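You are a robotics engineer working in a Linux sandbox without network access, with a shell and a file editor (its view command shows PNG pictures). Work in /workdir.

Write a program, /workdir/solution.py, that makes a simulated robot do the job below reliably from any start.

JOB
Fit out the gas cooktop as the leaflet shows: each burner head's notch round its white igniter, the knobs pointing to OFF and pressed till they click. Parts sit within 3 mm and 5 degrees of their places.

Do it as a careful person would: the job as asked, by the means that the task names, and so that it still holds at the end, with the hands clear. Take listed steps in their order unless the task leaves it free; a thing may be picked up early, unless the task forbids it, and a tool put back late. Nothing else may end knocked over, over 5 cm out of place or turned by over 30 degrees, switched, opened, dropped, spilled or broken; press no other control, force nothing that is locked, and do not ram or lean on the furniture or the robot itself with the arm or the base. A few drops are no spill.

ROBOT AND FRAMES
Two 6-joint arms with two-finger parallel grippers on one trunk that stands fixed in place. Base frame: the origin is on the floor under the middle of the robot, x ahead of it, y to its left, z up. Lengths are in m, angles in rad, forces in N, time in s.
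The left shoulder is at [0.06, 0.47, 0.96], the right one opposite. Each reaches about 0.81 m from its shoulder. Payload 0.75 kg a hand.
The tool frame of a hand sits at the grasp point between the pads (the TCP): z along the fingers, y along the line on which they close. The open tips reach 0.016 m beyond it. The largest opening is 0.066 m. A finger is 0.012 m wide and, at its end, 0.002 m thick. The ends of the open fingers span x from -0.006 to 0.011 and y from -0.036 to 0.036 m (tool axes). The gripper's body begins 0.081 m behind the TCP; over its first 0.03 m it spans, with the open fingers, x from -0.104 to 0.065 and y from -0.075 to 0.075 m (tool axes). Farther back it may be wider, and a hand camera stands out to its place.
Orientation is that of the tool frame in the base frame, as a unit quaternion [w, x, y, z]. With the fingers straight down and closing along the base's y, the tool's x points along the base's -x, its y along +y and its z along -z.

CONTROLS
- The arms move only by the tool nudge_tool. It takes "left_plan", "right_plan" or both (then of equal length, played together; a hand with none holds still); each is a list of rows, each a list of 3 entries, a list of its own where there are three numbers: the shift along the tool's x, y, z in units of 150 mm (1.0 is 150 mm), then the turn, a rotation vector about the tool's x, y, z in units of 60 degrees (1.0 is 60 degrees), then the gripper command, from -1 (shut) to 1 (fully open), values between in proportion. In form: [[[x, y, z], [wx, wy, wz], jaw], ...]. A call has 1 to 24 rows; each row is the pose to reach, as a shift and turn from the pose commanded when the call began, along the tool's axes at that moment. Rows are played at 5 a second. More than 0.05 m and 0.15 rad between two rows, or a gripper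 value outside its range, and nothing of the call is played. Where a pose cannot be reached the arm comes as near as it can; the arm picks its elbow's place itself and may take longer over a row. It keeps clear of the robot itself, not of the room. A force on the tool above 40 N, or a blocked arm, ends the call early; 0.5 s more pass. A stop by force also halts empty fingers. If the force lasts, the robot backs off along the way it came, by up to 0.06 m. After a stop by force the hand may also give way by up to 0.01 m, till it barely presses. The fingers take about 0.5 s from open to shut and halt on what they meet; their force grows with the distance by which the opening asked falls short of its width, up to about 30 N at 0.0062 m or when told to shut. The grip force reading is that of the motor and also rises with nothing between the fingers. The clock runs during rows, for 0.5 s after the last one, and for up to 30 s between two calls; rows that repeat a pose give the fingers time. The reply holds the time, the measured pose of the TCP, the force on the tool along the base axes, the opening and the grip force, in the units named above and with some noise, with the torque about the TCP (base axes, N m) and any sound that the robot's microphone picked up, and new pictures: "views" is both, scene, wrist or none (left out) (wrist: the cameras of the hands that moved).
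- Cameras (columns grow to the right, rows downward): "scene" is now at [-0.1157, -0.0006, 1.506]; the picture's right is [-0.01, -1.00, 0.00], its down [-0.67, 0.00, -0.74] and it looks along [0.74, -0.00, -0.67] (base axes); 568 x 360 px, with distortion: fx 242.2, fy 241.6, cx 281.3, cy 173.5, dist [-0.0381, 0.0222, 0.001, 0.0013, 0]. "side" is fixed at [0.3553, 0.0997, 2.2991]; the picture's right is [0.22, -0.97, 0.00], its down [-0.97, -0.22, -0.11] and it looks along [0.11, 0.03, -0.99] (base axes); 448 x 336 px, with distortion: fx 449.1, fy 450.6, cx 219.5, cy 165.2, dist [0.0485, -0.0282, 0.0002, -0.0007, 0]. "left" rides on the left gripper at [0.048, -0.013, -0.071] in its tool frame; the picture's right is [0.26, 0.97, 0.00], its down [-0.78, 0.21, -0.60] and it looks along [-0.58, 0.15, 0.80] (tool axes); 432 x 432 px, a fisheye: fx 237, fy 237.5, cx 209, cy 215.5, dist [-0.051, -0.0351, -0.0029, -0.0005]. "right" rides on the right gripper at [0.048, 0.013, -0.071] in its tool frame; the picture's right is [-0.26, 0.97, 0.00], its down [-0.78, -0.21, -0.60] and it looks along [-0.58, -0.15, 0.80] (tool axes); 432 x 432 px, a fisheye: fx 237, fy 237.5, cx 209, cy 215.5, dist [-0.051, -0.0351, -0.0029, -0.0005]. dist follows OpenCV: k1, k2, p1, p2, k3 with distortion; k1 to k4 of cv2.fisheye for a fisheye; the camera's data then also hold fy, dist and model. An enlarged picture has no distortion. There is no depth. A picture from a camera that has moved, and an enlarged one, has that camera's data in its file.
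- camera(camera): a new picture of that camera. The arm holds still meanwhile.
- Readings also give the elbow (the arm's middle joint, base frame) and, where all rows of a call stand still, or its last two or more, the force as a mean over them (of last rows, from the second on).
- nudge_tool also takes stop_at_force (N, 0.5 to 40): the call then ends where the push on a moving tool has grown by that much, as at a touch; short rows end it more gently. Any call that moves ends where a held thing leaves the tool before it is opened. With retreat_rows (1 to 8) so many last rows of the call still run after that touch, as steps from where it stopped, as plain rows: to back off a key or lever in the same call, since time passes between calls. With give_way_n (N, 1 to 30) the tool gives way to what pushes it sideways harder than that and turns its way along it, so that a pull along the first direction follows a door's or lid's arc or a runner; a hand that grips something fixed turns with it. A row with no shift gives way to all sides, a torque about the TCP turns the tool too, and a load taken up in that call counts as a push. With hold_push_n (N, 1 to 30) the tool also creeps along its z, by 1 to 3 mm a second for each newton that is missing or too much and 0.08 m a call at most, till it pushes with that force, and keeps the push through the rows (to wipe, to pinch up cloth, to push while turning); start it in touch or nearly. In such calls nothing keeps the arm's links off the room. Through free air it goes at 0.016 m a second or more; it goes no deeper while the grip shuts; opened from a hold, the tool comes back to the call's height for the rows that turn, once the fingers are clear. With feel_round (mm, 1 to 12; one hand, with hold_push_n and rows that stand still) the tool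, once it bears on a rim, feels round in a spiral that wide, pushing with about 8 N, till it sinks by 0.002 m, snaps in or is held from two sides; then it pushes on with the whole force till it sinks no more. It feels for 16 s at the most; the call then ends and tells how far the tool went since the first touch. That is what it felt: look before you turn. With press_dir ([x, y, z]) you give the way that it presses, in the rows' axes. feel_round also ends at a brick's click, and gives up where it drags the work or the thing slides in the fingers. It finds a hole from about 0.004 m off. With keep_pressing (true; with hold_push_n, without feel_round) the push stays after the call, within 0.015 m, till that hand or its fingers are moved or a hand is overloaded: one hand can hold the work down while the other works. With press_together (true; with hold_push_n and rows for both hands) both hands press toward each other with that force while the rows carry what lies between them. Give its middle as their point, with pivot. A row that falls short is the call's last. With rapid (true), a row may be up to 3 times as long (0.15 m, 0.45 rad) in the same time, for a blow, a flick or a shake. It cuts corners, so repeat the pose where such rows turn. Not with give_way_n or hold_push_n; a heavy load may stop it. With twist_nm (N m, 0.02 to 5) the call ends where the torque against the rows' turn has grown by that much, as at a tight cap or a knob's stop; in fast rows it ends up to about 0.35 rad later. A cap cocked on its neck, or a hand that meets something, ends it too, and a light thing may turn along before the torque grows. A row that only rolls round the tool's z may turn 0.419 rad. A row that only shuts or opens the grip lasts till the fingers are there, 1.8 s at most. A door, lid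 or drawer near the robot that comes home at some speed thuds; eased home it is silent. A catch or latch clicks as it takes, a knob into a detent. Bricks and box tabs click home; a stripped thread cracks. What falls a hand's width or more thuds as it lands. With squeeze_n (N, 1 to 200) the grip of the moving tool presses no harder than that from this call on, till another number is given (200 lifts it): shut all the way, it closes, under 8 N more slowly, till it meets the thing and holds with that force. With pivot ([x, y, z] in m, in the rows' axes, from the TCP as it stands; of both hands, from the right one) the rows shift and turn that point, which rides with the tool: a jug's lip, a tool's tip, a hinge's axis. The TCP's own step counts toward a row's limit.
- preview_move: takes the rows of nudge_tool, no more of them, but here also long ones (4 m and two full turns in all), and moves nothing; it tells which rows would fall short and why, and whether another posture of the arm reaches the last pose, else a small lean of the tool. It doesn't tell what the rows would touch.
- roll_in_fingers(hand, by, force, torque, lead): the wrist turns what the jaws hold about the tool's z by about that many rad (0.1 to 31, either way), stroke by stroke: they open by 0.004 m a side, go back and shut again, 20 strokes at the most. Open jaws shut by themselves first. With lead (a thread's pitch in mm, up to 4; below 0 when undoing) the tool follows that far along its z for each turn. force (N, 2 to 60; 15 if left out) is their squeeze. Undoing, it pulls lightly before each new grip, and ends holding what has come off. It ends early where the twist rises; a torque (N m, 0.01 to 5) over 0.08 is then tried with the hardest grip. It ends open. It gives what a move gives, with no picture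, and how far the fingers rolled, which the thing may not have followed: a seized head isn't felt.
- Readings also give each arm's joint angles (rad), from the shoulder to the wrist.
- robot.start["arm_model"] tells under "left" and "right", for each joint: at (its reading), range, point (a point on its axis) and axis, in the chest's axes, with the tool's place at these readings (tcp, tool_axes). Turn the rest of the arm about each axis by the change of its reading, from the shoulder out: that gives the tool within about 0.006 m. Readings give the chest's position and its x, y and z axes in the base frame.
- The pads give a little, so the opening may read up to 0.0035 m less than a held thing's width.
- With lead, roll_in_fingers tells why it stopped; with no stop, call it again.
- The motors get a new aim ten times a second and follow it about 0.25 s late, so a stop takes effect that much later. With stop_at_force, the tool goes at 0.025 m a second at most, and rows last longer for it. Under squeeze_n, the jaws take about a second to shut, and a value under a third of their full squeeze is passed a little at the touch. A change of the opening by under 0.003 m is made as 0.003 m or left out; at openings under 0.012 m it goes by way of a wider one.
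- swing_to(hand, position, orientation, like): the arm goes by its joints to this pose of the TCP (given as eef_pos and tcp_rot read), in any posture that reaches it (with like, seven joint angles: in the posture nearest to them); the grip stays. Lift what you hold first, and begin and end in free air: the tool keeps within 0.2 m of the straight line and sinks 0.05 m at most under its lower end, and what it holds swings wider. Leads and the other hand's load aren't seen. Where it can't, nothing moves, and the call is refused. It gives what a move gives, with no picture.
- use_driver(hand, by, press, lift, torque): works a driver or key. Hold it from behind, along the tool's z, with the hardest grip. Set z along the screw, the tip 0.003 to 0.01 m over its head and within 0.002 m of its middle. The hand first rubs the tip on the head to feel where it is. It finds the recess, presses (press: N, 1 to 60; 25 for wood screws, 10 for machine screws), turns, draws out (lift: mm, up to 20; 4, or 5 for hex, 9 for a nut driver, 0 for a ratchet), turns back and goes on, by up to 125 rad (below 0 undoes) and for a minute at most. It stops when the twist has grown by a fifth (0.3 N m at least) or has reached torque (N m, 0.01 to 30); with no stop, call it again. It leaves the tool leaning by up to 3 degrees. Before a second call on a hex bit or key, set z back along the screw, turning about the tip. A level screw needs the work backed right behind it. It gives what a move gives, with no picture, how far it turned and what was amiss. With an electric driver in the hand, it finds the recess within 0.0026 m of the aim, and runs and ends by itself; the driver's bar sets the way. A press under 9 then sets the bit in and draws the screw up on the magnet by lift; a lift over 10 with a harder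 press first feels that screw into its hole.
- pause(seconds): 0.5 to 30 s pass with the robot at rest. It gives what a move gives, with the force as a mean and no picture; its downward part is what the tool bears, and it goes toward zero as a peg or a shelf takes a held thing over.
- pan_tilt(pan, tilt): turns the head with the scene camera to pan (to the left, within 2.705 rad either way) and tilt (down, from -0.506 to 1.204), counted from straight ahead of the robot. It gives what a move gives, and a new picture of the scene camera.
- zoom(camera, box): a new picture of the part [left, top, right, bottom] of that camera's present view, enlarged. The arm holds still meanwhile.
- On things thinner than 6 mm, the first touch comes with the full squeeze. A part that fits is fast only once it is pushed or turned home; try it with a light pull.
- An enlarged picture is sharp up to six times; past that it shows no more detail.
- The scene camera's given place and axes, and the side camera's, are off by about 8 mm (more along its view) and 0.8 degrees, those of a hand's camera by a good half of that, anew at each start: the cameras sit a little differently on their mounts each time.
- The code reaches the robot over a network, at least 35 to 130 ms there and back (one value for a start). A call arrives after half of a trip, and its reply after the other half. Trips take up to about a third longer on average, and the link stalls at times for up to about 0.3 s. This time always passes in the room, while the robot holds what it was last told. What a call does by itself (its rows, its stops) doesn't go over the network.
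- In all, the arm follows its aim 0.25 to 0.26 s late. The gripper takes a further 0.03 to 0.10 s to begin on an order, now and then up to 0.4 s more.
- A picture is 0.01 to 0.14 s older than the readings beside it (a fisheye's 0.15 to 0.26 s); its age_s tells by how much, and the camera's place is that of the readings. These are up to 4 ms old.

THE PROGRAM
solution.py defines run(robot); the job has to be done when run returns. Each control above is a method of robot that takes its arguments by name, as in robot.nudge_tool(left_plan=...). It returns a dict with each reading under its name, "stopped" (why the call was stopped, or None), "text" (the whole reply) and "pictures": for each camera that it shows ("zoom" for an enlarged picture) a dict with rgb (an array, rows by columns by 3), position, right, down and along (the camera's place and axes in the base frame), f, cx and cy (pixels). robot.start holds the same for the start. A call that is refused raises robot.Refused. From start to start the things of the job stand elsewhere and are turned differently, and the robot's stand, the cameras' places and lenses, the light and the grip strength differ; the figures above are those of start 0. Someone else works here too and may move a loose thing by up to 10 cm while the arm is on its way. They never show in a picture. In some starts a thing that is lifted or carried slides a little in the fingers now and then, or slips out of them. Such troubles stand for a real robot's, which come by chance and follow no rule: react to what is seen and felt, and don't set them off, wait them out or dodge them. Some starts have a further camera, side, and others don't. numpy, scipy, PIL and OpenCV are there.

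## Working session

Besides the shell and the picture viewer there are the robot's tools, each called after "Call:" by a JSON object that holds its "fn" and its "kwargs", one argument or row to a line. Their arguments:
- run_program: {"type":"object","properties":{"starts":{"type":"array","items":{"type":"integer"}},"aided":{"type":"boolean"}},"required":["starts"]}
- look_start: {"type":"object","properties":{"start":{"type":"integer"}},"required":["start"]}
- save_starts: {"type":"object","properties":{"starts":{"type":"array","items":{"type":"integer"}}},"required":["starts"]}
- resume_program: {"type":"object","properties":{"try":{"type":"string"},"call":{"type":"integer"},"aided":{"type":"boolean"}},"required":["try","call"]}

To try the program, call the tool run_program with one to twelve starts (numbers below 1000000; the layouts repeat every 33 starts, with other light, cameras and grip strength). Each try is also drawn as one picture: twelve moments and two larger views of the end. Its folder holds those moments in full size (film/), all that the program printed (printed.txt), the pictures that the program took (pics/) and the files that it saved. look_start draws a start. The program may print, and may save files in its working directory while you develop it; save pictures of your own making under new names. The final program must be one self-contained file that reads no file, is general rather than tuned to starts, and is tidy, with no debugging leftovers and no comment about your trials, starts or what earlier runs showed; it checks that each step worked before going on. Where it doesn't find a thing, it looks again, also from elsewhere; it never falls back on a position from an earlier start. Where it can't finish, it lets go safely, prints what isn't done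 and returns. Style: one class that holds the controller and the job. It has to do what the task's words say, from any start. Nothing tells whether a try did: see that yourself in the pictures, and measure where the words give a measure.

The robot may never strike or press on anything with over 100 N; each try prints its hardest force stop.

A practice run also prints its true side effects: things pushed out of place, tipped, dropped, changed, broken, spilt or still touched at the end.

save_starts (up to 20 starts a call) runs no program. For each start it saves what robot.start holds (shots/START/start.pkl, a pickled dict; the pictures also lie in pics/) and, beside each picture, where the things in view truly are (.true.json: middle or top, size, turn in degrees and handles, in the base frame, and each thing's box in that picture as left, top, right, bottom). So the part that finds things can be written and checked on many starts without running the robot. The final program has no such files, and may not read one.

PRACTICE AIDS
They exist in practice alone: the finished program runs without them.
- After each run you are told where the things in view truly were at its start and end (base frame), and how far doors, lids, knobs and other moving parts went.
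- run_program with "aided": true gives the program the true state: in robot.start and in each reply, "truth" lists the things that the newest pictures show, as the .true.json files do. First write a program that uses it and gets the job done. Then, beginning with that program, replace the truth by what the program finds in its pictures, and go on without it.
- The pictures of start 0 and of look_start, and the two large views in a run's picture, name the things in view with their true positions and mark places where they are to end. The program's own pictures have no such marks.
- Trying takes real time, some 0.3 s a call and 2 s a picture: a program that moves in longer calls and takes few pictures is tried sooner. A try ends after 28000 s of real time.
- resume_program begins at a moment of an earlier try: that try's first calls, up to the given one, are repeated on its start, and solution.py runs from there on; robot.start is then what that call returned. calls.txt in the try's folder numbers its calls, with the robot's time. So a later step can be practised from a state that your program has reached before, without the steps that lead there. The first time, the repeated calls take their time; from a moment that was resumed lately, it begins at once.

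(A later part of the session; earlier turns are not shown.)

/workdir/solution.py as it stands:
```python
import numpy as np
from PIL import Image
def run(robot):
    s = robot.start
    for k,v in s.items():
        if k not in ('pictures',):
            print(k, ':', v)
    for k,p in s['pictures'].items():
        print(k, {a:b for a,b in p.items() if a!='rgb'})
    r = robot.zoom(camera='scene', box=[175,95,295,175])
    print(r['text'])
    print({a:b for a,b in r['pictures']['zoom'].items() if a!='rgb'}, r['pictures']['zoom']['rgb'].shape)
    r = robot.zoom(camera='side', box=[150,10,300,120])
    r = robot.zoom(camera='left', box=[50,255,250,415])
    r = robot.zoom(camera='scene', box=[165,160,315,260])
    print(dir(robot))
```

View /workdir/pics/m.png

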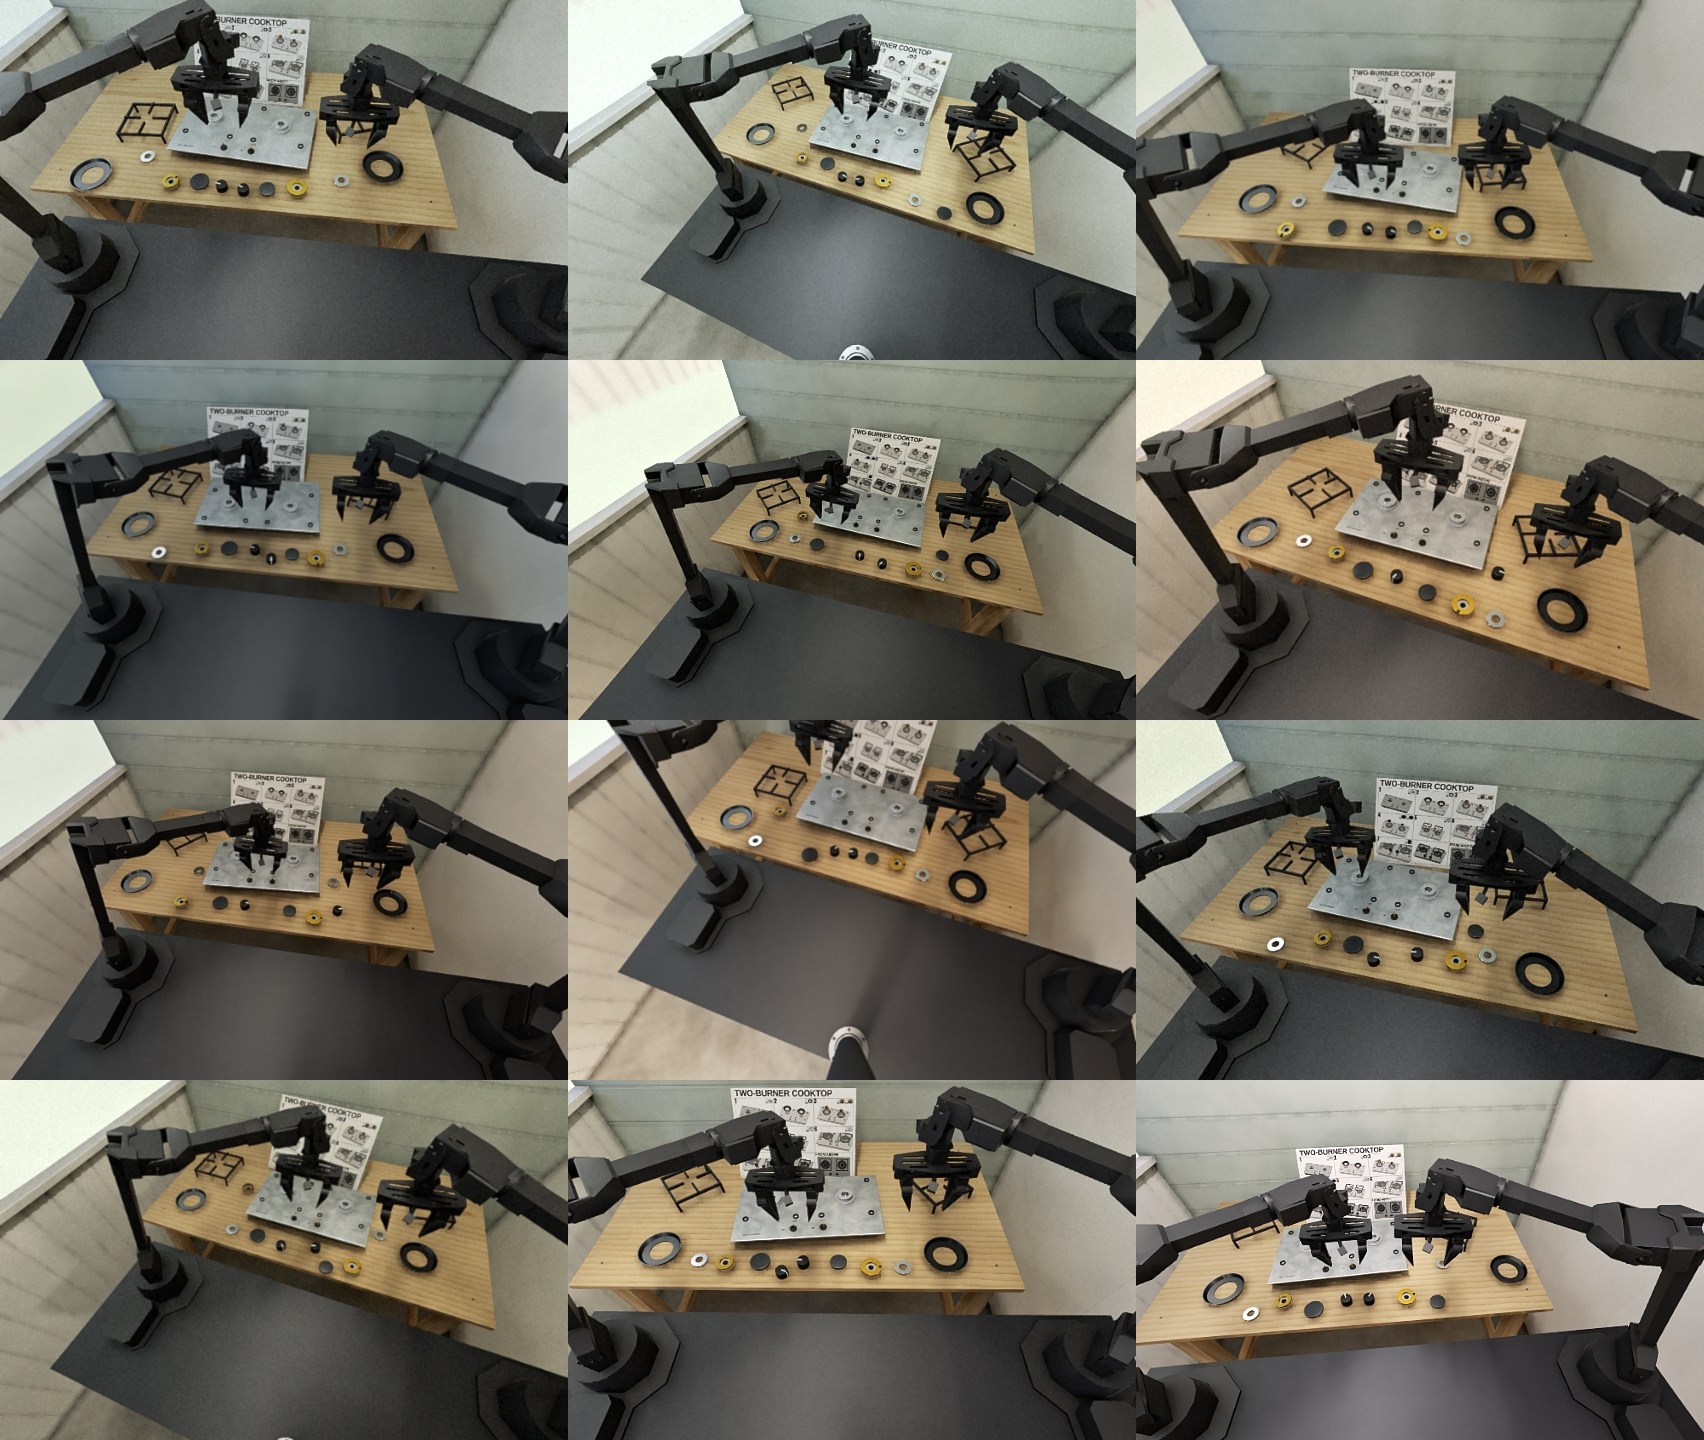

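```bash
cd /workdir; mkdir -p dev; cat > dev/base0.py <<'EOF'
import numpy as np, cv2, pickle
from scipy.spatial.transform import Rotation as Rot
np.set_printoptions(precision=4, suppress=True, linewidth=200)
DOWN = np.diag([-1.0, 1.0, -1.0])
def rz(a): return Rot.from_rotvec([0,0,a]).as_matrix()
def q2R(q): return Rot.from_quat([q[1],q[2],q[3],q[0]]).as_matrix()
class B:
    def __init__(s, robot):
        s.r = robot; s.last = robot.start
        s.cmd = {h:s.pose(h) for h in ('left','right')}
        s.jaw = {'left':1.0,'right':1.0}
        s.log=[]
    def pose(s,h):
        return np.array(s.last[h+'_eef_pos']), q2R(s.last[h+'_tcp_rot'])
    def rec(s,name,r):
        s.log.append((name,{k:v for k,v in r.items()}, dict(s.cmd)))
        if 'left_eef_pos' in r: s.last=r
        return r
    def go(s,h,p=None,R=None,jaw=None,step=0.04,hold=0,**kw):
        p0,R0=s.cmd[h]
        p=p0 if p is None else np.array(p,float); R=R0 if R is None else R
        if jaw is not None: s.jaw[h]=jaw
        d=R0.T@(p-p0); w=Rot.from_matrix(R0.T@R).as_rotvec()
        n=max(1,int(np.ceil(max(np.linalg.norm(d)/step,np.linalg.norm(w)/0.13))))
        if n+hold>24:
            s.go(h,(p+p0)/2,R0@Rot.from_rotvec(w/2).as_matrix(),step=step,**kw)
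            return s.go(h,p,R,step=step,hold=hold,**kw)
        rows=[[list(d*min(1,(i+1)/n)/0.15),list(w*min(1,(i+1)/n)/(np.pi/3)),s.jaw[h]] for i in range(n+hold)]
        r=s.r.nudge_tool(**{h+'_plan':rows},**kw)
        s.cmd[h]=(p,R)
        s.rec('go',r)
        pm,Rm=s.pose(h)
        print(h,'t',r['clock'],'cmd',p,'err mm',(pm-p)*1e3,'deg',np.degrees(Rot.from_matrix(Rm@R.T).as_rotvec()).round(2),'F',r[h+'_wrist_force'],'op',r[h+'_opening'],r['stopped'] or '')
        return r
    def cam(s,c): return s.rec('cam',s.r.camera(camera=c))
    def zoom(s,c,box): return s.rec('zoom',s.r.zoom(camera=c,box=list(box)))
    def save(s): pickle.dump(s.log,open('log.pkl','wb'))
EOF
cat dev/base0.py > solution.py; cat >> solution.py <<'EOF'
def run(robot):
    b=B(robot)
    b.go('right',[0.30,-0.30,1.05],DOWN)
    r=b.go('left',[0.30,0.60,1.05],DOWN)
    print(r['text'])
    r=robot.pan_tilt(pan=0.23,tilt=0.80)
    print(r['text'])
    b.zoom('scene',[235,80,335,143])
    b.zoom('scene',[200,140,370,240])
    b.zoom('side',[150,100,295,210])
    b.go('left',[0.56,0.16,1.00],DOWN)
    r=b.cam('left'); print(r['text'])
    b.zoom('left',[130,230,290,390])
    b.go('left',[0.58,0.27,0.88],DOWN)
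    b.cam('left')
    b.zoom('left',[150,90,270,210])
    b.go('left',[0.58,0.05,0.88],DOWN)
    b.cam('left')
    b.zoom('left',[150,90,270,210])
    b.go('left',[0.47,0.16,0.86],DOWN)
    b.cam('left')
    b.zoom('left',[130,70,290,230])
    b.go('left',[0.37,0.353,0.86],DOWN)
    b.go('left',[0.37,0.353,0.81],DOWN)
    b.cam('left')
    b.zoom('left',[150,90,270,210])
    b.go('left',[0.37,0.2,0.81],DOWN)
    b.cam('left')
    b.go('left',[0.37,0.464,0.81],DOWN)
    b.cam('left')
    b.go('left',[0.45,0.62,0.82],DOWN)
    b.cam('left')
    b.go('left',[0.45,0.62,0.88],DOWN)
    b.go('left',[0.64,0.57,0.88],DOWN)
    b.cam('left')
    b.save()
EOF
```

```text
(no output)
```

Call:
{"fn": "run_program", "kwargs": {
  "starts": [0],
  "aided": true
}}

```text
start 0: the program ran to its end; ended at 25 s after 31 calls; force stops 0; side effects: none; picture: runs/003_start0/film.png
truly, at the start (base frame, m): gas cooktop middle [0.57, 0.16, 0.777], turned -90.0 degrees; drip ring middle [0.449, 0.623, 0.747], turned -31.0 degrees; large burner head middle [0.376, -0.051, 0.752], turned 12.0 degrees; large burner cap middle [0.372, 0.239, 0.747], turned -180.0 degrees; burner grate middle [0.647, 0.569, 0.765], turned -84.0 degrees; knob bezel middle [0.368, 0.464, 0.744], turned -73.0 degrees; drip ring middle [0.436, -0.292, 0.747], turned 1.0 degrees; small burner head middle [0.372, 0.353, 0.752], turned 156.0 degrees; small burner cap middle [0.372, 0.059, 0.747], turned -93.0 degrees; burner grate middle [0.66, -0.257, 0.765], turned 43.0 degrees; knob bezel middle [0.462, -0.168, 0.744], turned -98.0 degrees; control knob middle [0.46, 0.458, 0.752], turned -98.0 degrees; control knob middle [0.366, 0.156, 0.752], turned 108.0 degrees
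truly, at the end (base frame, m): gas cooktop middle [0.57, 0.16, 0.777], turned -90.0 degrees; drip ring middle [0.449, 0.623, 0.747], turned -31.0 degrees; large burner head middle [0.376, -0.051, 0.752], turned 12.0 degrees; large burner cap middle [0.372, 0.239, 0.747], turned -180.0 degrees; burner grate middle [0.647, 0.569, 0.765], turned -84.0 degrees; knob bezel middle [0.368, 0.464, 0.744], turned -73.0 degrees; drip ring middle [0.436, -0.292, 0.747], turned 1.0 degrees; small burner head middle [0.372, 0.353, 0.752], turned 156.0 degrees; small burner cap middle [0.372, 0.059, 0.747], turned -93.0 degrees; burner grate middle [0.66, -0.257, 0.765], turned 43.0 degrees; knob bezel middle [0.462, -0.168, 0.744], turned -98.0 degrees; control knob middle [0.46, 0.458, 0.752], turned -98.0 degrees; control knob middle [0.366, 0.156, 0.752], turned 108.0 degrees
3015, 1.0478]
right_tcp_rot: [-0.004, 0.001, 1.0, 0.003]
right_wrist_force: [5.2, 5.0, 3.0]
right_moment: [-0.14, 0.05, -0.11]
right_opening: 0.066
right_finger_force: 0.1
right_joint angles: [0.606, -0.213, 0.0, 1.845, 0.009, 1.515, 0.607]
right_elbow: [0.0558, -0.4731, 1.2659]
left joints allow a turn about the tool's z of: [2.443, -3.491]
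chest position: [-0.0001, -0.0002, 0.9601]
chest axes: [[1.0, 0.0, 0.0], [0.0, 1.0, 0.0], [0.0, 0.0, 1.0]]
head pan, tilt: [-0.007, 0.737]
clock: 5.5
left_eef_pos: [0.2969, 0.5966, 1.0437]
left_tcp_rot: [0.001, -0.001, 1.0, -0.01]
left_wrist_force: [-6.0, -4.7, -4.4]
left_moment: [0.14, -0.06, 0.09]
left_opening: 0.066
left_finger_force: 0.1
left_joint angles: [-0.504, -0.291, 0.0, 1.932, 0.017, 1.51, -0.504]
left_elbow: [0.0349, 0.4562, 1.2641]
right_eef_pos: [0.3001, -0.3015, 1.0477]
right_tcp_rot: [-0.004, 0.001, 1.0, 0.003]
right_wrist_force: [5.1, 3.5, 1.7]
right_moment: [-0.16, 0.06, -0.12]
right_opening: 0.066
right_finger_force: 0.0
right_joint angles: [0.606, -0.213, 0.0, 1.845, 0.009, 1.515, 0.607]
right_elbow: [0.0558, -0.4731, 1.2659]
chest position: [-0.0001, -0.0002, 0.9601]
chest axes: [[1.0, 0.0, 0.0], [0.0, 1.0, 0.0], [0.0, 0.0, 1.0]]
head pan, tilt: [0.229, 0.798]
left t 9.1 cmd [0.56 0.16 1.  ] err mm [-19.9  36.    5.6] deg [ 0.    0.23 -0.23] F [-9.5, 5.5, -1.7] op 0.066 
taken
left t 10.9 cmd [0.58 0.27 0.88] err mm [-21.5  33.1  -4. ] deg [0.   0.92 0.23] F [15.3, -6.1, -1.5] op 0.066 
left t 12.6 cmd [0.58 0.05 0.88] err mm [-20.9 100.3   2.1] deg [ 0.    0.11 -0.34] F [-6.9, 5.0, 1.5] op 0.066 
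left t 14.6 cmd [0.47 0.16 0.86] err mm [-21.7  98.5  -1.2] deg [0.23 0.46 0.23] F [9.3, -4.7, -3.0] op 0.066 
left t 16.4 cmd [0.37  0.353 0.86 ] err mm [-20.4  97.1   1.1] deg [-0.46  0.    0.11] F [7.9, -1.3, -1.2] op 0.066 
left t 17.4 cmd [0.37  0.353 0.81 ] err mm [-18.1  96.9   5.8] deg [-0.57 -0.8   0.11] F [2.3, -0.7, 2.6] op 0.066 
left t 18.9 cmd [0.37 0.2  0.81] err mm [-21.3 101.7   2.1] deg [-0.34 -0.23 -0.23] F [-6.4, 3.9, 2.5] op 0.066 
left t 20.9 cmd [0.37  0.464 0.81 ] err mm [-24.8  95.2  -0.3] deg [-0.92 -0.23  0.11] F [-6.6, -2.6, 1.0] op 0.066 
left t 22.5 cmd [0.45 0.62 0.82] err mm [-23.4  91.1  -2.5] deg [-1.49 -0.11  0.23] F [-7.8, -6.0, 0.8] op 0.066 
left t 23.5 cmd [0.45 0.62 0.88] err mm [-24.1  91.3 -14.7] deg [-2.18  0.92  0.  ] F [0.2, -0.9, -4.6] op 0.066 
left t 25.4 cmd [0.64 0.57 0.88] err mm [-23.4  98.5  -2.4] deg [-1.26  0.34 -0.23] F [-10.5, -3.8, 0.6] op 0.066
```

```bash
cd /workdir; ls runs/003_start0 runs/003_start0/pics | tr '\n' ' '; python3 - <<'EOF'
import pickle
L=pickle.load(open('runs/003_start0/log.pkl','rb'))
for n,r,c in L:
    if n=='go':
        t=r['text'].split('\n')
        print([x for x in t if not x.startswith(('right_','left_wrist','left_mom','left_op','left_fing','chest','head','left_elbow','left_tcp'))], [k for k in r if not k.startswith(('left','right'))])
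EOF
```

```text
runs/003_start0: calls.txt film film.png log.pkl pics printed.txt solution.py  runs/003_start0/pics: 000_left.json 000_left.png 000_right.json 000_right.png 000_scene.json 000_scene.png 000_side.json 000_side.png 003_scene.json 003_scene.png 004_zoom.json 004_zoom.png 005_zoom.json 005_zoom.png 006_zoom.json 006_zoom.png 008_left.json 008_left.png 009_zoom.json 009_zoom.png 012_left.json 012_left.png 013_zoom.json 013_zoom.png 015_left.json 015_left.png 016_zoom.json 016_zoom.png 018_left.json 018_left.png 019_zoom.json 019_zoom.png 023_left.json 023_left.png 024_zoom.json 024_zoom.png 026_left.json 026_left.png 028_left.json 028_left.png 031_left.json 031_left.png 034_left.json 034_left.png ['clock: 1.8', 'left_eef_pos: [0.3978, 0.2276, 1.0076]', 'left_joint angles: [0.623, 0.213, 0.0, 1.47, 0.0, 1.48, 0.618]', "right joints allow a turn about the tool's z of: [2.443, -3.665]"] ['stopped', 'text', 'clock', 'chest position', 'chest axes', 'head pan, tilt', 'truth', 'pictures']
['clock: 4.3', 'left_eef_pos: [0.2966, 0.5965, 1.0434]', 'left_joint angles: [-0.503, -0.291, 0.0, 1.934, 0.016, 1.508, -0.501]', "left joints allow a turn about the tool's z of: [2.443, -3.491]"] ['stopped', 'text', 'clock', 'chest position', 'chest axes', 'head pan, tilt', 'truth', 'pictures']
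['clock: 9.1', 'left_eef_pos: [0.5401, 0.196, 1.0056]', 'left_joint angles: [0.517, 0.915, 0.0, 0.283, 0.003, 1.948, 0.515]', 'left hand out of reach, approached as far as the arm can: row 13 (row 13: the arm is stretched; short by 0.04 m and 0.0 rad)', "left joints allow a turn about the tool's z of: [3.491, -2.443]"] ['stopped', 'text', 'clock', 'chest position', 'chest axes', 'head pan, tilt', 'truth', 'pictures']
['clock: 10.9', 'left_eef_pos: [0.5585, 0.3031, 0.876]', 'left_joint angles: [0.321, 0.698, 0.0, 1.127, 0.005, 1.33, 0.325]', "left joints allow a turn about the tool's z of: [3.316, -2.618]"] ['stopped', 'text', 'clock', 'chest position', 'chest axes', 'head pan, tilt', 'truth', 'pictures']
['clock: 12.6', 'left_eef_pos: [0.5591, 0.1503, 0.8821]', 'left_joint angles: [0.569, 1.141, 0.0, 0.258, 0.002, 1.745, 0.56]', 'left hand out of reach, approached as far as the arm can: row 5 (row 5: the arm is stretched; short by 0.03 m and 0.0 rad)', "left joints allow a turn about the tool's z of: [3.491, -2.443]"] ['stopped', 'text', 'clock', 'chest position', 'chest axes', 'head pan, tilt', 'truth', 'pictures']
['clock: 14.6', 'left_eef_pos: [0.4483, 0.2585, 0.8588]', 'left_joint angles: [0.497, 0.443, 0.0, 1.639, 0.002, 1.068, 0.499]', "left joints allow a turn about the tool's z of: [3.491, -2.443]"] ['stopped', 'text', 'clock', 'chest position', 'chest axes', 'head pan, tilt', 'truth', 'pictures']
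['clock: 16.4', 'left_eef_pos: [0.3496, 0.4501, 0.8611]', 'left_joint angles: [0.063, 0.017, 0.0, 2.274, 0.012, 0.85, 0.056]', "left joints allow a turn about the tool's z of: [2.967, -2.967]"] ['stopped', 'text', 'clock', 'chest position', 'chest axes', 'head pan, tilt', 'truth', 'pictures']
['clock: 17.4', 'left_eef_pos: [0.3519, 0.4499, 0.8158]', 'left_joint angles: [0.061, 0.14, 0.0, 2.321, 0.016, 0.667, 0.049]', "left joints allow a turn about the tool's z of: [2.967, -2.967]"] ['stopped', 'text', 'clock', 'chest position', 'chest axes', 'head pan, tilt', 'truth', 'pictures']
['clock: 18.9', 'left_eef_pos: [0.3487, 0.3017, 0.8121]', 'left_joint angles: [0.527, 0.255, 0.0, 2.157, 0.003, 0.724, 0.518]', "left joints allow a turn about the tool's z of: [3.491, -2.443]"] ['stopped', 'text', 'clock', 'chest position', 'chest axes', 'head pan, tilt', 'truth', 'pictures']
['clock: 20.9', 'left_eef_pos: [0.3452, 0.5592, 0.8097]', 'left_joint angles: [-0.312, 0.182, 0.0, 2.29, 0.026, 0.674, -0.332]', "left joints allow a turn about the tool's z of: [2.618, -3.316]"] ['stopped', 'text', 'clock', 'chest position', 'chest axes', 'head pan, tilt', 'truth', 'pictures']
['clock: 22.5', 'left_eef_pos: [0.4266, 0.7111, 0.8175]', 'left_joint angles: [-0.592, 0.508, 0.0, 1.688, 0.026, 0.958, -0.604]', "left joints allow a turn about the tool's z of: [2.443, -3.665]"] ['stopped', 'text', 'clock', 'chest position', 'chest axes', 'head pan, tilt', 'truth', 'pictures']
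['clock: 23.5', 'left_eef_pos: [0.4259, 0.7113, 0.8653]', 'left_joint angles: [-0.593, 0.438, 0.0, 1.627, 0.024, 1.114, -0.604]', "left joints allow a turn about the tool's z of: [2.443, -3.665]"] ['stopped', 'text', 'clock', 'chest position', 'chest axes', 'head pan, tilt', 'truth', 'pictures']
['clock: 25.4', 'left_eef_pos: [0.6166, 0.6685, 0.8776]', 'left_joint angles: [-0.349, 1.131, 0.0, 0.295, 0.019, 1.731, -0.351]', "left joints allow a turn about the tool's z of: [2.618, -3.316]"] ['stopped', 'text', 'clock', 'chest position', 'chest axes', 'head pan, tilt', 'truth', 'pictures']
```

```bash
cd /workdir; cat > dev/mont.py <<'EOF'
import sys
from PIL import Image, ImageDraw
def mont(files,out,cols=3,scale=1.0,label=True):
    ims=[Image.open(f).convert('RGB') for f in files]
    ims=[i.resize((int(i.width*scale),int(i.height*scale)),Image.LANCZOS) for i in ims]
    w=max(i.width for i in ims);h=max(i.height for i in ims)
    W=Image.new('RGB',(w*cols,h*((len(ims)+cols-1)//cols)))
    for k,i in enumerate(ims):
        if label: ImageDraw.Draw(i).text((2,2),files[k].split('/')[-1][:-4],fill=(255,255,0))
        W.paste(i,((k%cols)*w,(k//cols)*h))
    W.save(out)
if __name__=='__main__':
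    mont(sys.argv[3:],'/workdir/pics/m.png',int(sys.argv[1]),float(sys.argv[2]))
EOF
cd runs/003_start0/pics; python3 /workdir/dev/mont.py 2 1 003_scene.png 004_zoom.png 005_zoom.png 006_zoom.png; cp /workdir/pics/m.png /workdir/pics/m1.png;  python3 /workdir/dev/mont.py 3 1 008_left.png 009_zoom.png 012_left.png 013_zoom.png 015_left.png 018_left.png 023_left.png 026_left.png 034_left.png
```

```text
(no output)
```

View /workdir/pics/m1.png

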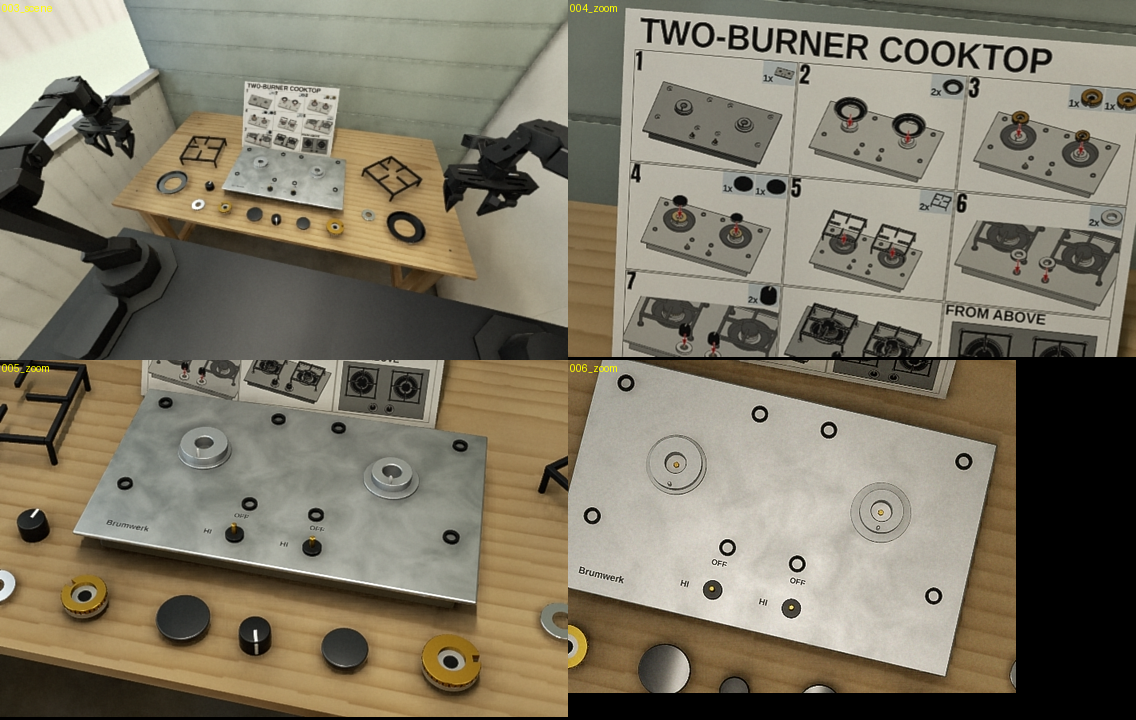

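View /workdir/pics/m.png

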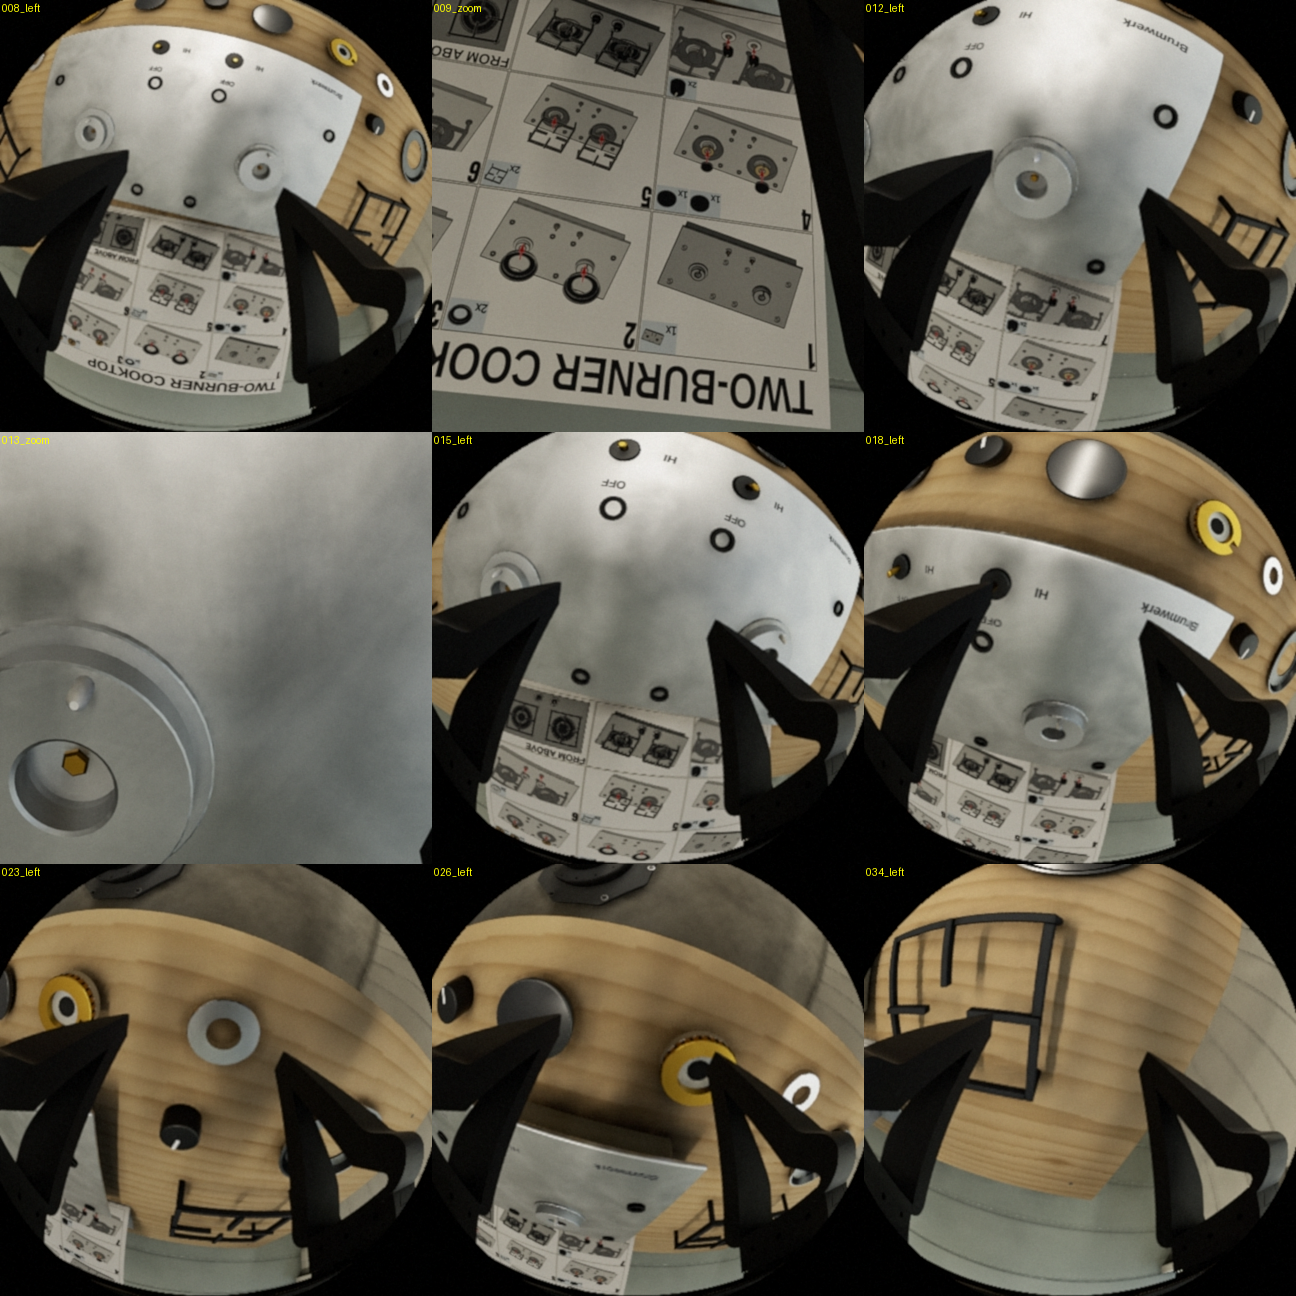

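```bash
cd /workdir; cat > dev/reach.py <<'EOF'
import pickle, json, glob, numpy as np
def things(s):
    th = {}
    for f in glob.glob(f'/workdir/shots/{s}/pics/*.true.json'):
        for t in json.load(open(f))['things']:
            th[(t['name'],tuple(t['centre']))]=t
    return [t for k,t in sorted(th.items())]
def tilt(p,side,L=0.598):
    S=np.array([0.06,0.47*side,0.96]); d=np.hypot(*(p[:2]-S[:2])); h=p[2]-S[2]
    for a in range(0,91):
        t=np.radians(a)
        if np.hypot(d-0.2*np.sin(t),h+0.2*np.cos(t))<=L: return a
    return 99
if __name__=='__main__':
  st=pickle.load(open('/workdir/shots/0/start.pkl','rb'))
  P=np.array(st['arm_model']['left']['point']); T=np.array(st['arm_model']['left']['tcp'])
  print(np.linalg.norm(P[3]-P[1]),np.linalg.norm(P[5]-P[3]),np.linalg.norm(T-P[5]))
  for s in range(20):
    T=things(s); c=[t for t in T if t['name']=='gas cooktop'][0]
    a=np.radians(c['yaw']%180-90); R=np.array([[np.cos(a),-np.sin(a)],[np.sin(a),np.cos(a)]])
    f=lambda u,v,z: np.r_[np.array(c['centre'][:2])+R@[u,v],z]
    o=f"{s:2d} {c['centre'][:2]} {np.degrees(a):3.0f} "
    for n,p in (('LB',f(.025,.12,.815)),('RB',f(.025,-.12,.815)),('LK',f(-.1,.045,.81)),('RK',f(-.1,-.045,.81))):
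        o+=f"{n} {tilt(p,1):2d}/{tilt(p,-1):2d} "
    o+='|'
    for t in T:
        if t['name']!='gas cooktop':
            p=np.array(t['centre']); p[2]=t['foot_top_z'][1]
            nm=''.join(w[0] for w in t['name'].split())
            o+=f" {nm} {tilt(p,1)}/{tilt(p,-1)}"
    print(o)
EOF
python3 dev/reach.py
```

```text
0.3058179360338435 0.3000188994046875 0.19974891739381218
 0 [0.57, 0.16]   0 LB  0/99 RB 27/45 LK  0/99 RK  0/36 | bg 0/99 bg 99/12 ck 0/30 ck 0/99 dr 99/0 dr 0/99 kb 0/99 kb 56/0 lbc 0/99 lbh 4/0 sbc 0/5 sbh 0/99
 1 [0.584, 0.212]  -5 LB  0/99 RB 19/66 LK  0/99 RK  0/62 | bg 0/99 bg 99/32 ck 0/36 ck 0/99 dr 0/99 dr 99/0 kb 28/0 kb 0/99 lbc 0/99 lbh 0/0 sbc 0/17 sbh 0/99
 2 [0.536, 0.203]   2 LB  0/99 RB 12/50 LK  0/99 RK  0/42 | bg 99/0 bg 15/99 ck 0/52 ck 0/27 dr 99/0 dr 0/99 kb 0/0 kb 0/99 lbc 0/99 lbh 0/8 sbc 17/0 sbh 0/99
 3 [0.58, 0.128]  -8 LB  3/99 RB 32/35 LK  0/76 RK  0/32 | bg 99/6 bg 21/99 ck 0/18 ck 0/42 dr 99/0 dr 0/99 kb 14/0 kb 0/99 lbc 0/99 lbh 0/0 sbc 0/3 sbh 0/99
 4 [0.583, 0.192]   1 LB  0/99 RB 25/63 LK  0/99 RK  0/49 | bg 7/99 bg 99/19 ck 0/16 ck 0/39 dr 99/0 dr 0/99 kb 0/99 kb 27/0 lbc 0/99 lbh 0/0 sbc 0/3 sbh 0/99
 5 [0.645, 0.111]  -3 LB 20/99 RB 62/54 LK  0/99 RK  9/40 | bg 5/99 bg 99/34 ck 0/2 ck 0/27 dr 0/99 dr 99/0 kb 53/0 kb 0/99 lbc 0/99 lbh 20/0 sbc 99/0 sbh 0/99
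 6 [0.545, 0.265]   1 LB  0/99 RB  4/99 LK  0/99 RK  0/99 | bg 0/99 bg 99/15 ck 0/99 ck 5/0 dr 0/99 dr 44/0 kb 0/0 kb 0/99 lbc 0/99 lbh 0/0 sbc 0/24 sbh 0/99
 7 [0.581, 0.202]   3 LB  0/99 RB 23/72 LK  0/99 RK  0/51 | bg 99/31 bg 28/99 ck 0/99 ck 23/0 dr 0/99 dr 99/0 kb 0/99 kb 51/8 lbc 0/99 lbh 0/0 sbc 0/10 sbh 0/99
 8 [0.553, 0.192]  -1 LB  0/99 RB 17/49 LK  0/99 RK  0/43 | bg 99/0 bg 0/99 ck 0/61 ck 0/35 dr 60/0 dr 0/99 kb 0/99 kb 8/0 lbc 0/99 lbh 0/0 sbc 0/15 sbh 0/99
 9 [0.533, 0.256]  -3 LB  0/99 RB  0/69 LK  0/99 RK  0/70 | bg 0/99 bg 99/29 ck 0/52 ck 0/18 dr 47/0 dr 0/99 kb 0/99 kb 9/0 lbc 0/99 lbh 0/0 sbc 12/0 sbh 0/99
10 [0.568, 0.165]  -1 LB  0/99 RB 25/45 LK  0/99 RK  0/38 | bg 12/99 bg 99/30 ck 0/54 ck 0/19 dr 0/99 dr 99/0 kb 0/99 kb 53/1 lbc 0/99 lbh 0/0 sbc 0/0 sbh 0/99
11 [0.58, 0.134]   4 LB  0/99 RB 37/44 LK  0/58 RK  0/30 | bg 99/18 bg 16/99 ck 0/39 ck 0/26 dr 99/0 dr 0/99 kb 30/0 kb 0/99 lbc 0/99 lbh 4/0 sbc 0/1 sbh 0/99
12 [0.592, 0.201]   2 LB  0/99 RB 26/99 LK  0/99 RK  0/54 | bg 99/21 bg 41/99 ck 0/17 ck 0/38 dr 99/0 dr 0/99 kb 0/99 kb 99/0 lbc 0/99 lbh 0/0 sbc 18/0 sbh 0/99
13 [0.566, 0.153]   0 LB  0/99 RB 27/42 LK  0/73 RK  0/33 | bg 99/32 bg 26/99 ck 0/31 ck 0/11 dr 99/0 dr 0/99 kb 0/99 kb 99/0 lbc 0/99 lbh 0/0 sbc 99/0 sbh 0/99
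14 [0.62, 0.21]   0 LB  2/99 RB 31/99 LK  0/99 RK  0/99 | bg 5/99 bg 99/26 ck 0/99 ck 0/33 dr 0/99 dr 99/0 kb 0/99 kb 39/4 lbc 0/99 lbh 8/0 sbc 0/9 sbh 0/99
15 [0.587, 0.202]  -4 LB  0/99 RB 22/63 LK  0/99 RK  0/57 | bg 0/99 bg 99/30 ck 0/5 ck 0/45 dr 0/99 dr 99/0 kb 0/99 kb 71/0 lbc 0/99 lbh 0/0 sbc 0/27 sbh 0/99
16 [0.632, 0.104]   6 LB 11/99 RB 67/56 LK  0/59 RK 12/33 | bg 99/27 bg 40/99 ck 0/31 ck 0/18 dr 99/0 dr 0/99 kb 56/0 kb 0/99 lbc 0/99 lbh 21/0 sbc 0/2 sbh 0/99
17 [0.623, 0.103]   0 LB 13/99 RB 57/47 LK  0/63 RK  7/32 | bg 99/32 bg 42/99 ck 0/99 ck 0/99 dr 99/0 dr 0/99 kb 0/99 kb 99/0 lbc 0/49 lbh 19/0 sbc 0/18 sbh 0/99
18 [0.601, 0.121]   0 LB  5/99 RB 44/44 LK  0/64 RK  0/32 | bg 99/0 bg 22/99 ck 0/25 ck 0/49 dr 99/0 dr 0/99 kb 28/0 kb 0/99 lbc 0/99 lbh 8/0 sbc 0/0 sbh 0/99
19 [0.603, 0.177]   2 LB  0/99 RB 33/68 LK  0/99 RK  0/48 | bg 0/99 bg 99/22 ck 0/43 ck 0/33 dr 0/99 dr 99/0 kb 29/0 kb 0/99 lbc 0/99 lbh 0/0 sbc 0/0 sbh 0/99
```

```bash
cd /workdir; cat >> dev/base0.py <<'EOF'
SH={'left':np.array([0.06,0.47,0.96]),'right':np.array([0.06,-0.47,0.96])}
def ori(az,lean,roll=0.0):
    return rz(az)@Rot.from_rotvec([0,-lean,0]).as_matrix()@DOWN@rz(roll)
def azim(h,p): d=np.array(p)-SH[h]; return np.arctan2(d[1],d[0])
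CAMP={'left':np.array([0.048,-0.013,-0.071]),'right':np.array([0.048,0.013,-0.071])}
def proj(c,P):
    P=np.atleast_2d(P); X=(P-c['position'])@np.array([c['right'],c['down'],c['along']]).T
    if c.get('model')=='fisheye':
        r=np.hypot(X[:,0],X[:,1]); t=np.arctan2(r,X[:,2]); k=c['dist']
        td=t*(1+k[0]*t**2+k[1]*t**4+k[2]*t**6+k[3]*t**8); s=td/np.maximum(r,1e-9)
        return np.c_[c['f']*X[:,0]*s+c['cx'],c['fy']*X[:,1]*s+c['cy']]
    x=X[:,:2]/X[:,2:]
    if 'dist' in c:
        k=c['dist']; r2=(x**2).sum(1,keepdims=True)
        x=x*(1+k[0]*r2+k[1]*r2**2)+np.c_[2*k[2]*x[:,0]*x[:,1]+k[3]*(r2[:,0]+2*x[:,0]**2),k[2]*(r2[:,0]+2*x[:,1]**2)+2*k[3]*x[:,0]*x[:,1]]
    return x*[c['f'],c.get('fy',c['f'])]+[c['cx'],c['cy']]
def shot(b,h,P,rad):
    c=b.cam(h)['pictures'][h]
    u=proj(c,P)[0]; half=max(30,237*rad/np.linalg.norm(np.array(P)-c['position']))
    box=[int(max(0,u[0]-half)),int(max(0,u[1]-half)),int(min(431,u[0]+half)),int(min(431,u[1]+half))]
    r=b.zoom(h,box); z=r['pictures']['zoom']; print('zoom',box,z['f'],z['cx'],z['cy'],r['text'][:40])
EOF
cat dev/base0.py > solution.py; cat >> solution.py <<'EOF'
def run(robot):
    b=B(robot)
    b.go('right',[0.30,-0.30,1.0],DOWN)
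    print(robot.preview_move(left_plan=[[[0,0,0.2],[0,0,0],1]]))
    def view(h,P,rad,back,up,lean=0.0,daz=0.0):
        P=np.array(P); az=azim(h,P)+daz; d=np.array([np.cos(az),np.sin(az),0])
        p=P-d*back+[0,0,up]
        q=b.cmd[h][0].copy()
        if np.linalg.norm((q-p)[:2])>0.08:
            q[2]=max(q[2],0.87); b.go(h,q)
            b.go(h,[p[0],p[1],0.87],ori(az,lean))
        b.go(h,p,ori(az,lean)); shot(b,h,P,rad)
    for P,rad in (([0.372,0.353,0.752],0.042),([0.372,0.239,0.747],0.045),([0.366,0.156,0.752],0.032),([0.368,0.464,0.744],0.035)):
        view('left',P,rad,-0.01,0.045)
        view('left',P,rad,0.07,0.02,0.5)
    view('left',[0.449,0.623,0.747],0.085,-0.02,0.09)
    view('left',[0.449,0.623,0.747],0.085,0.10,0.03,0.5)
    view('left',[0.647,0.569,0.765],0.13,0.02,0.12)
    view('left',[0.647,0.569,0.765],0.13,0.15,0.05,0.4)
    view('left',[0.60,0.28,0.80],0.05,0.0,0.05,0.1)
    view('left',[0.60,0.28,0.80],0.05,0.08,0.025,0.5)
    view('left',[0.60,0.04,0.80],0.05,0.02,0.05,0.5)
    view('left',[0.475,0.205,0.80],0.028,-0.01,0.04)
    view('left',[0.475,0.205,0.80],0.028,0.05,0.02,0.5)
    view('left',[0.521,0.36,0.79],0.02,0.04,0.02,0.4)
    view('right',[0.376,-0.051,0.752],0.048,-0.01,0.045)
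    view('right',[0.376,-0.051,0.752],0.048,0.07,0.02,0.5)
    # push test
    b.go('right',[0.3,-0.25,0.95],DOWN)
    b.go('left',[0.55,0.42,0.87],ori(0,0,np.pi/2),jaw=-1)
    b.go('left',[0.55,0.42,0.785])
    for y in (0.39,0.38,0.37,0.36,0.35,0.34):
        r=b.go('left',[0.55,y,0.785],views='scene')
        print([t for t in r['truth'] if t['name']=='gas cooktop'])
        if r['stopped']: break
    b.save()
EOF
```

```text
(no output)
```

Call:
{"fn": "run_program", "kwargs": {
  "starts": [0],
  "aided": true
}}

```text
start 0: the program ran to its end; ended at 81 s after 103 calls; force stops 0; side effects: none; picture: runs/004_start0/film.png
truly, at the start (base frame, m): gas cooktop middle [0.57, 0.16, 0.777], turned -90.0 degrees; drip ring middle [0.449, 0.623, 0.747], turned -31.0 degrees; large burner head middle [0.376, -0.051, 0.752], turned 12.0 degrees; large burner cap middle [0.372, 0.239, 0.747], turned -180.0 degrees; burner grate middle [0.647, 0.569, 0.765], turned -84.0 degrees; knob bezel middle [0.368, 0.464, 0.744], turned -73.0 degrees; drip ring middle [0.436, -0.292, 0.747], turned 1.0 degrees; small burner head middle [0.372, 0.353, 0.752], turned 156.0 degrees; small burner cap middle [0.372, 0.059, 0.747], turned -93.0 degrees; burner grate middle [0.66, -0.257, 0.765], turned 43.0 degrees; knob bezel middle [0.462, -0.168, 0.744], turned -98.0 degrees; control knob middle [0.46, 0.458, 0.752], turned -98.0 degrees; control knob middle [0.366, 0.156, 0.752], turned 108.0 degrees
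truly, at the end (base frame, m): gas cooktop middle [0.57, 0.16, 0.777], turned -90.0 degrees; drip ring middle [0.449, 0.623, 0.747], turned -31.0 degrees; large burner head middle [0.376, -0.051, 0.752], turned 12.0 degrees; large burner cap middle [0.372, 0.239, 0.747], turned -180.0 degrees; burner grate middle [0.647, 0.569, 0.765], turned -84.0 degrees; knob bezel middle [0.368, 0.464, 0.744], turned -73.0 degrees; drip ring middle [0.436, -0.292, 0.747], turned 1.0 degrees; small burner head middle [0.372, 0.353, 0.752], turned 156.0 degrees; small burner cap middle [0.372, 0.059, 0.747], turned -93.0 degrees; burner grate middle [0.66, -0.257, 0.765], turned 43.0 degrees; knob bezel middle [0.462, -0.168, 0.744], turned -98.0 degrees; control knob middle [0.46, 0.458, 0.752], turned -98.0 degrees; control knob middle [0.366, 0.156, 0.752], turned 108.0 degrees; leaflet middle [0.839, 0.211, 0.873], turned -87.0 degrees
2 -0.043  0.797] err mm [1.7787 1.716  5.6   ] deg [ 0.51 -0.   -0.51] F [1.0, 0.8, 3.0] op 0.066 
zoom [113, 45, 293, 225] 394.7 233.8 414.7 1.67 times; it has an f, cx and cy of it
right t 66.9 cmd [ 0.382 -0.043  0.87 ] err mm [ -1.7213  -2.684  -13.    ] deg [-1.13  1.23 -0.51] F [0.0, 1.0, -4.8] op 0.066 
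right t 68.3 cmd [ 0.3339 -0.1069  0.87  ] err mm [ 1.1492  1.1878 -5.2   ] deg [-0.58  0.72 -0.32] F [6.2, 6.9, -3.4] op 0.066 
right t 69.5 cmd [ 0.3339 -0.1069  0.772 ] err mm [0.6492 2.5878 7.1   ] deg [ 0.48  0.07 -0.18] F [-1.7, 0.4, 3.1] op 0.066 
zoom [154, 145, 297, 288] 651.3 162.7 212.5 2.75 times; it has an f, cx and cy of it
right t 72.0 cmd [ 0.3  -0.25  0.95] err mm [-2.2 -0.7 -6.3] deg [-0.23  0.57  0.46] F [-0.2, 0.2, -4.8] op 0.066 
left t 74.8 cmd [0.55 0.42 0.87] err mm [-2.5 -3.3 44.2] deg [-0.81  0.49  0.32] F [-14.0, 0.5, -1.2] op 0.0 
left t 75.9 cmd [0.55  0.42  0.785] err mm [ 3.2 -3.5 48.7] deg [-0.81 -0.16  0.32] F [2.6, -0.6, 3.7] op 0.0 
left t 76.7 cmd [0.55  0.39  0.785] err mm [-0.5 -2.4 45. ] deg [-0.65  0.49 -0.16] F [-13.4, 2.6, 0.8] op 0.0 
[{'name': 'gas cooktop', 'centre': [0.57, 0.16, 0.777], 'size': [0.46, 0.27, 0.074], 'yaw': -90.0, 'tilt': 0, 'foot_top_z': [0.74, 0.813]}]
left t 77.5 cmd [0.55  0.38  0.785] err mm [-1.  -0.6 45.4] deg [-0.57  0.57  0.16] F [-11.8, 3.0, 1.4] op 0.0 
[{'name': 'gas cooktop', 'centre': [0.57, 0.16, 0.777], 'size': [0.46, 0.27, 0.074], 'yaw': -90.0, 'tilt': 0, 'foot_top_z': [0.74, 0.813]}]
left t 78.2 cmd [0.55  0.37  0.785] err mm [-1.1 -0.1 45.1] deg [-0.65  0.49  0.16] F [-12.2, 2.5, 0.6] op 0.0 
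[{'name': 'gas cooktop', 'centre': [0.57, 0.16, 0.777], 'size': [0.46, 0.27, 0.074], 'yaw': -90.0, 'tilt': 0, 'foot_top_z': [0.74, 0.813]}]
left t 79.0 cmd [0.55  0.36  0.785] err mm [-1.2  0.6 45.2] deg [-0.65  0.49  0.16] F [-12.8, 3.1, 1.1] op 0.0 
[{'name': 'gas cooktop', 'centre': [0.57, 0.16, 0.777], 'size': [0.46, 0.27, 0.074], 'yaw': -90.0, 'tilt': 0, 'foot_top_z': [0.74, 0.813]}]
left t 79.8 cmd [0.55  0.35  0.785] err mm [-1.7  0.5 45.8] deg [-0.49  0.65 -0.  ] F [-13.0, 3.3, 0.7] op 0.0 
[{'name': 'gas cooktop', 'centre': [0.57, 0.16, 0.777], 'size': [0.46, 0.27, 0.074], 'yaw': -90.0, 'tilt': 0, 'foot_top_z': [0.74, 0.813]}]
left t 80.6 cmd [0.55  0.34  0.785] err mm [-1.1 -0.1 45.6] deg [-0.49  0.49 -0.  ] F [-12.7, 4.0, 0.6] op 0.0 
[{'name': 'gas cooktop', 'centre': [0.57, 0.16, 0.777], 'size': [0.46, 0.27, 0.074], 'yaw': -90.0, 'tilt': 0, 'foot_top_z': [0.74, 0.813]}]
```

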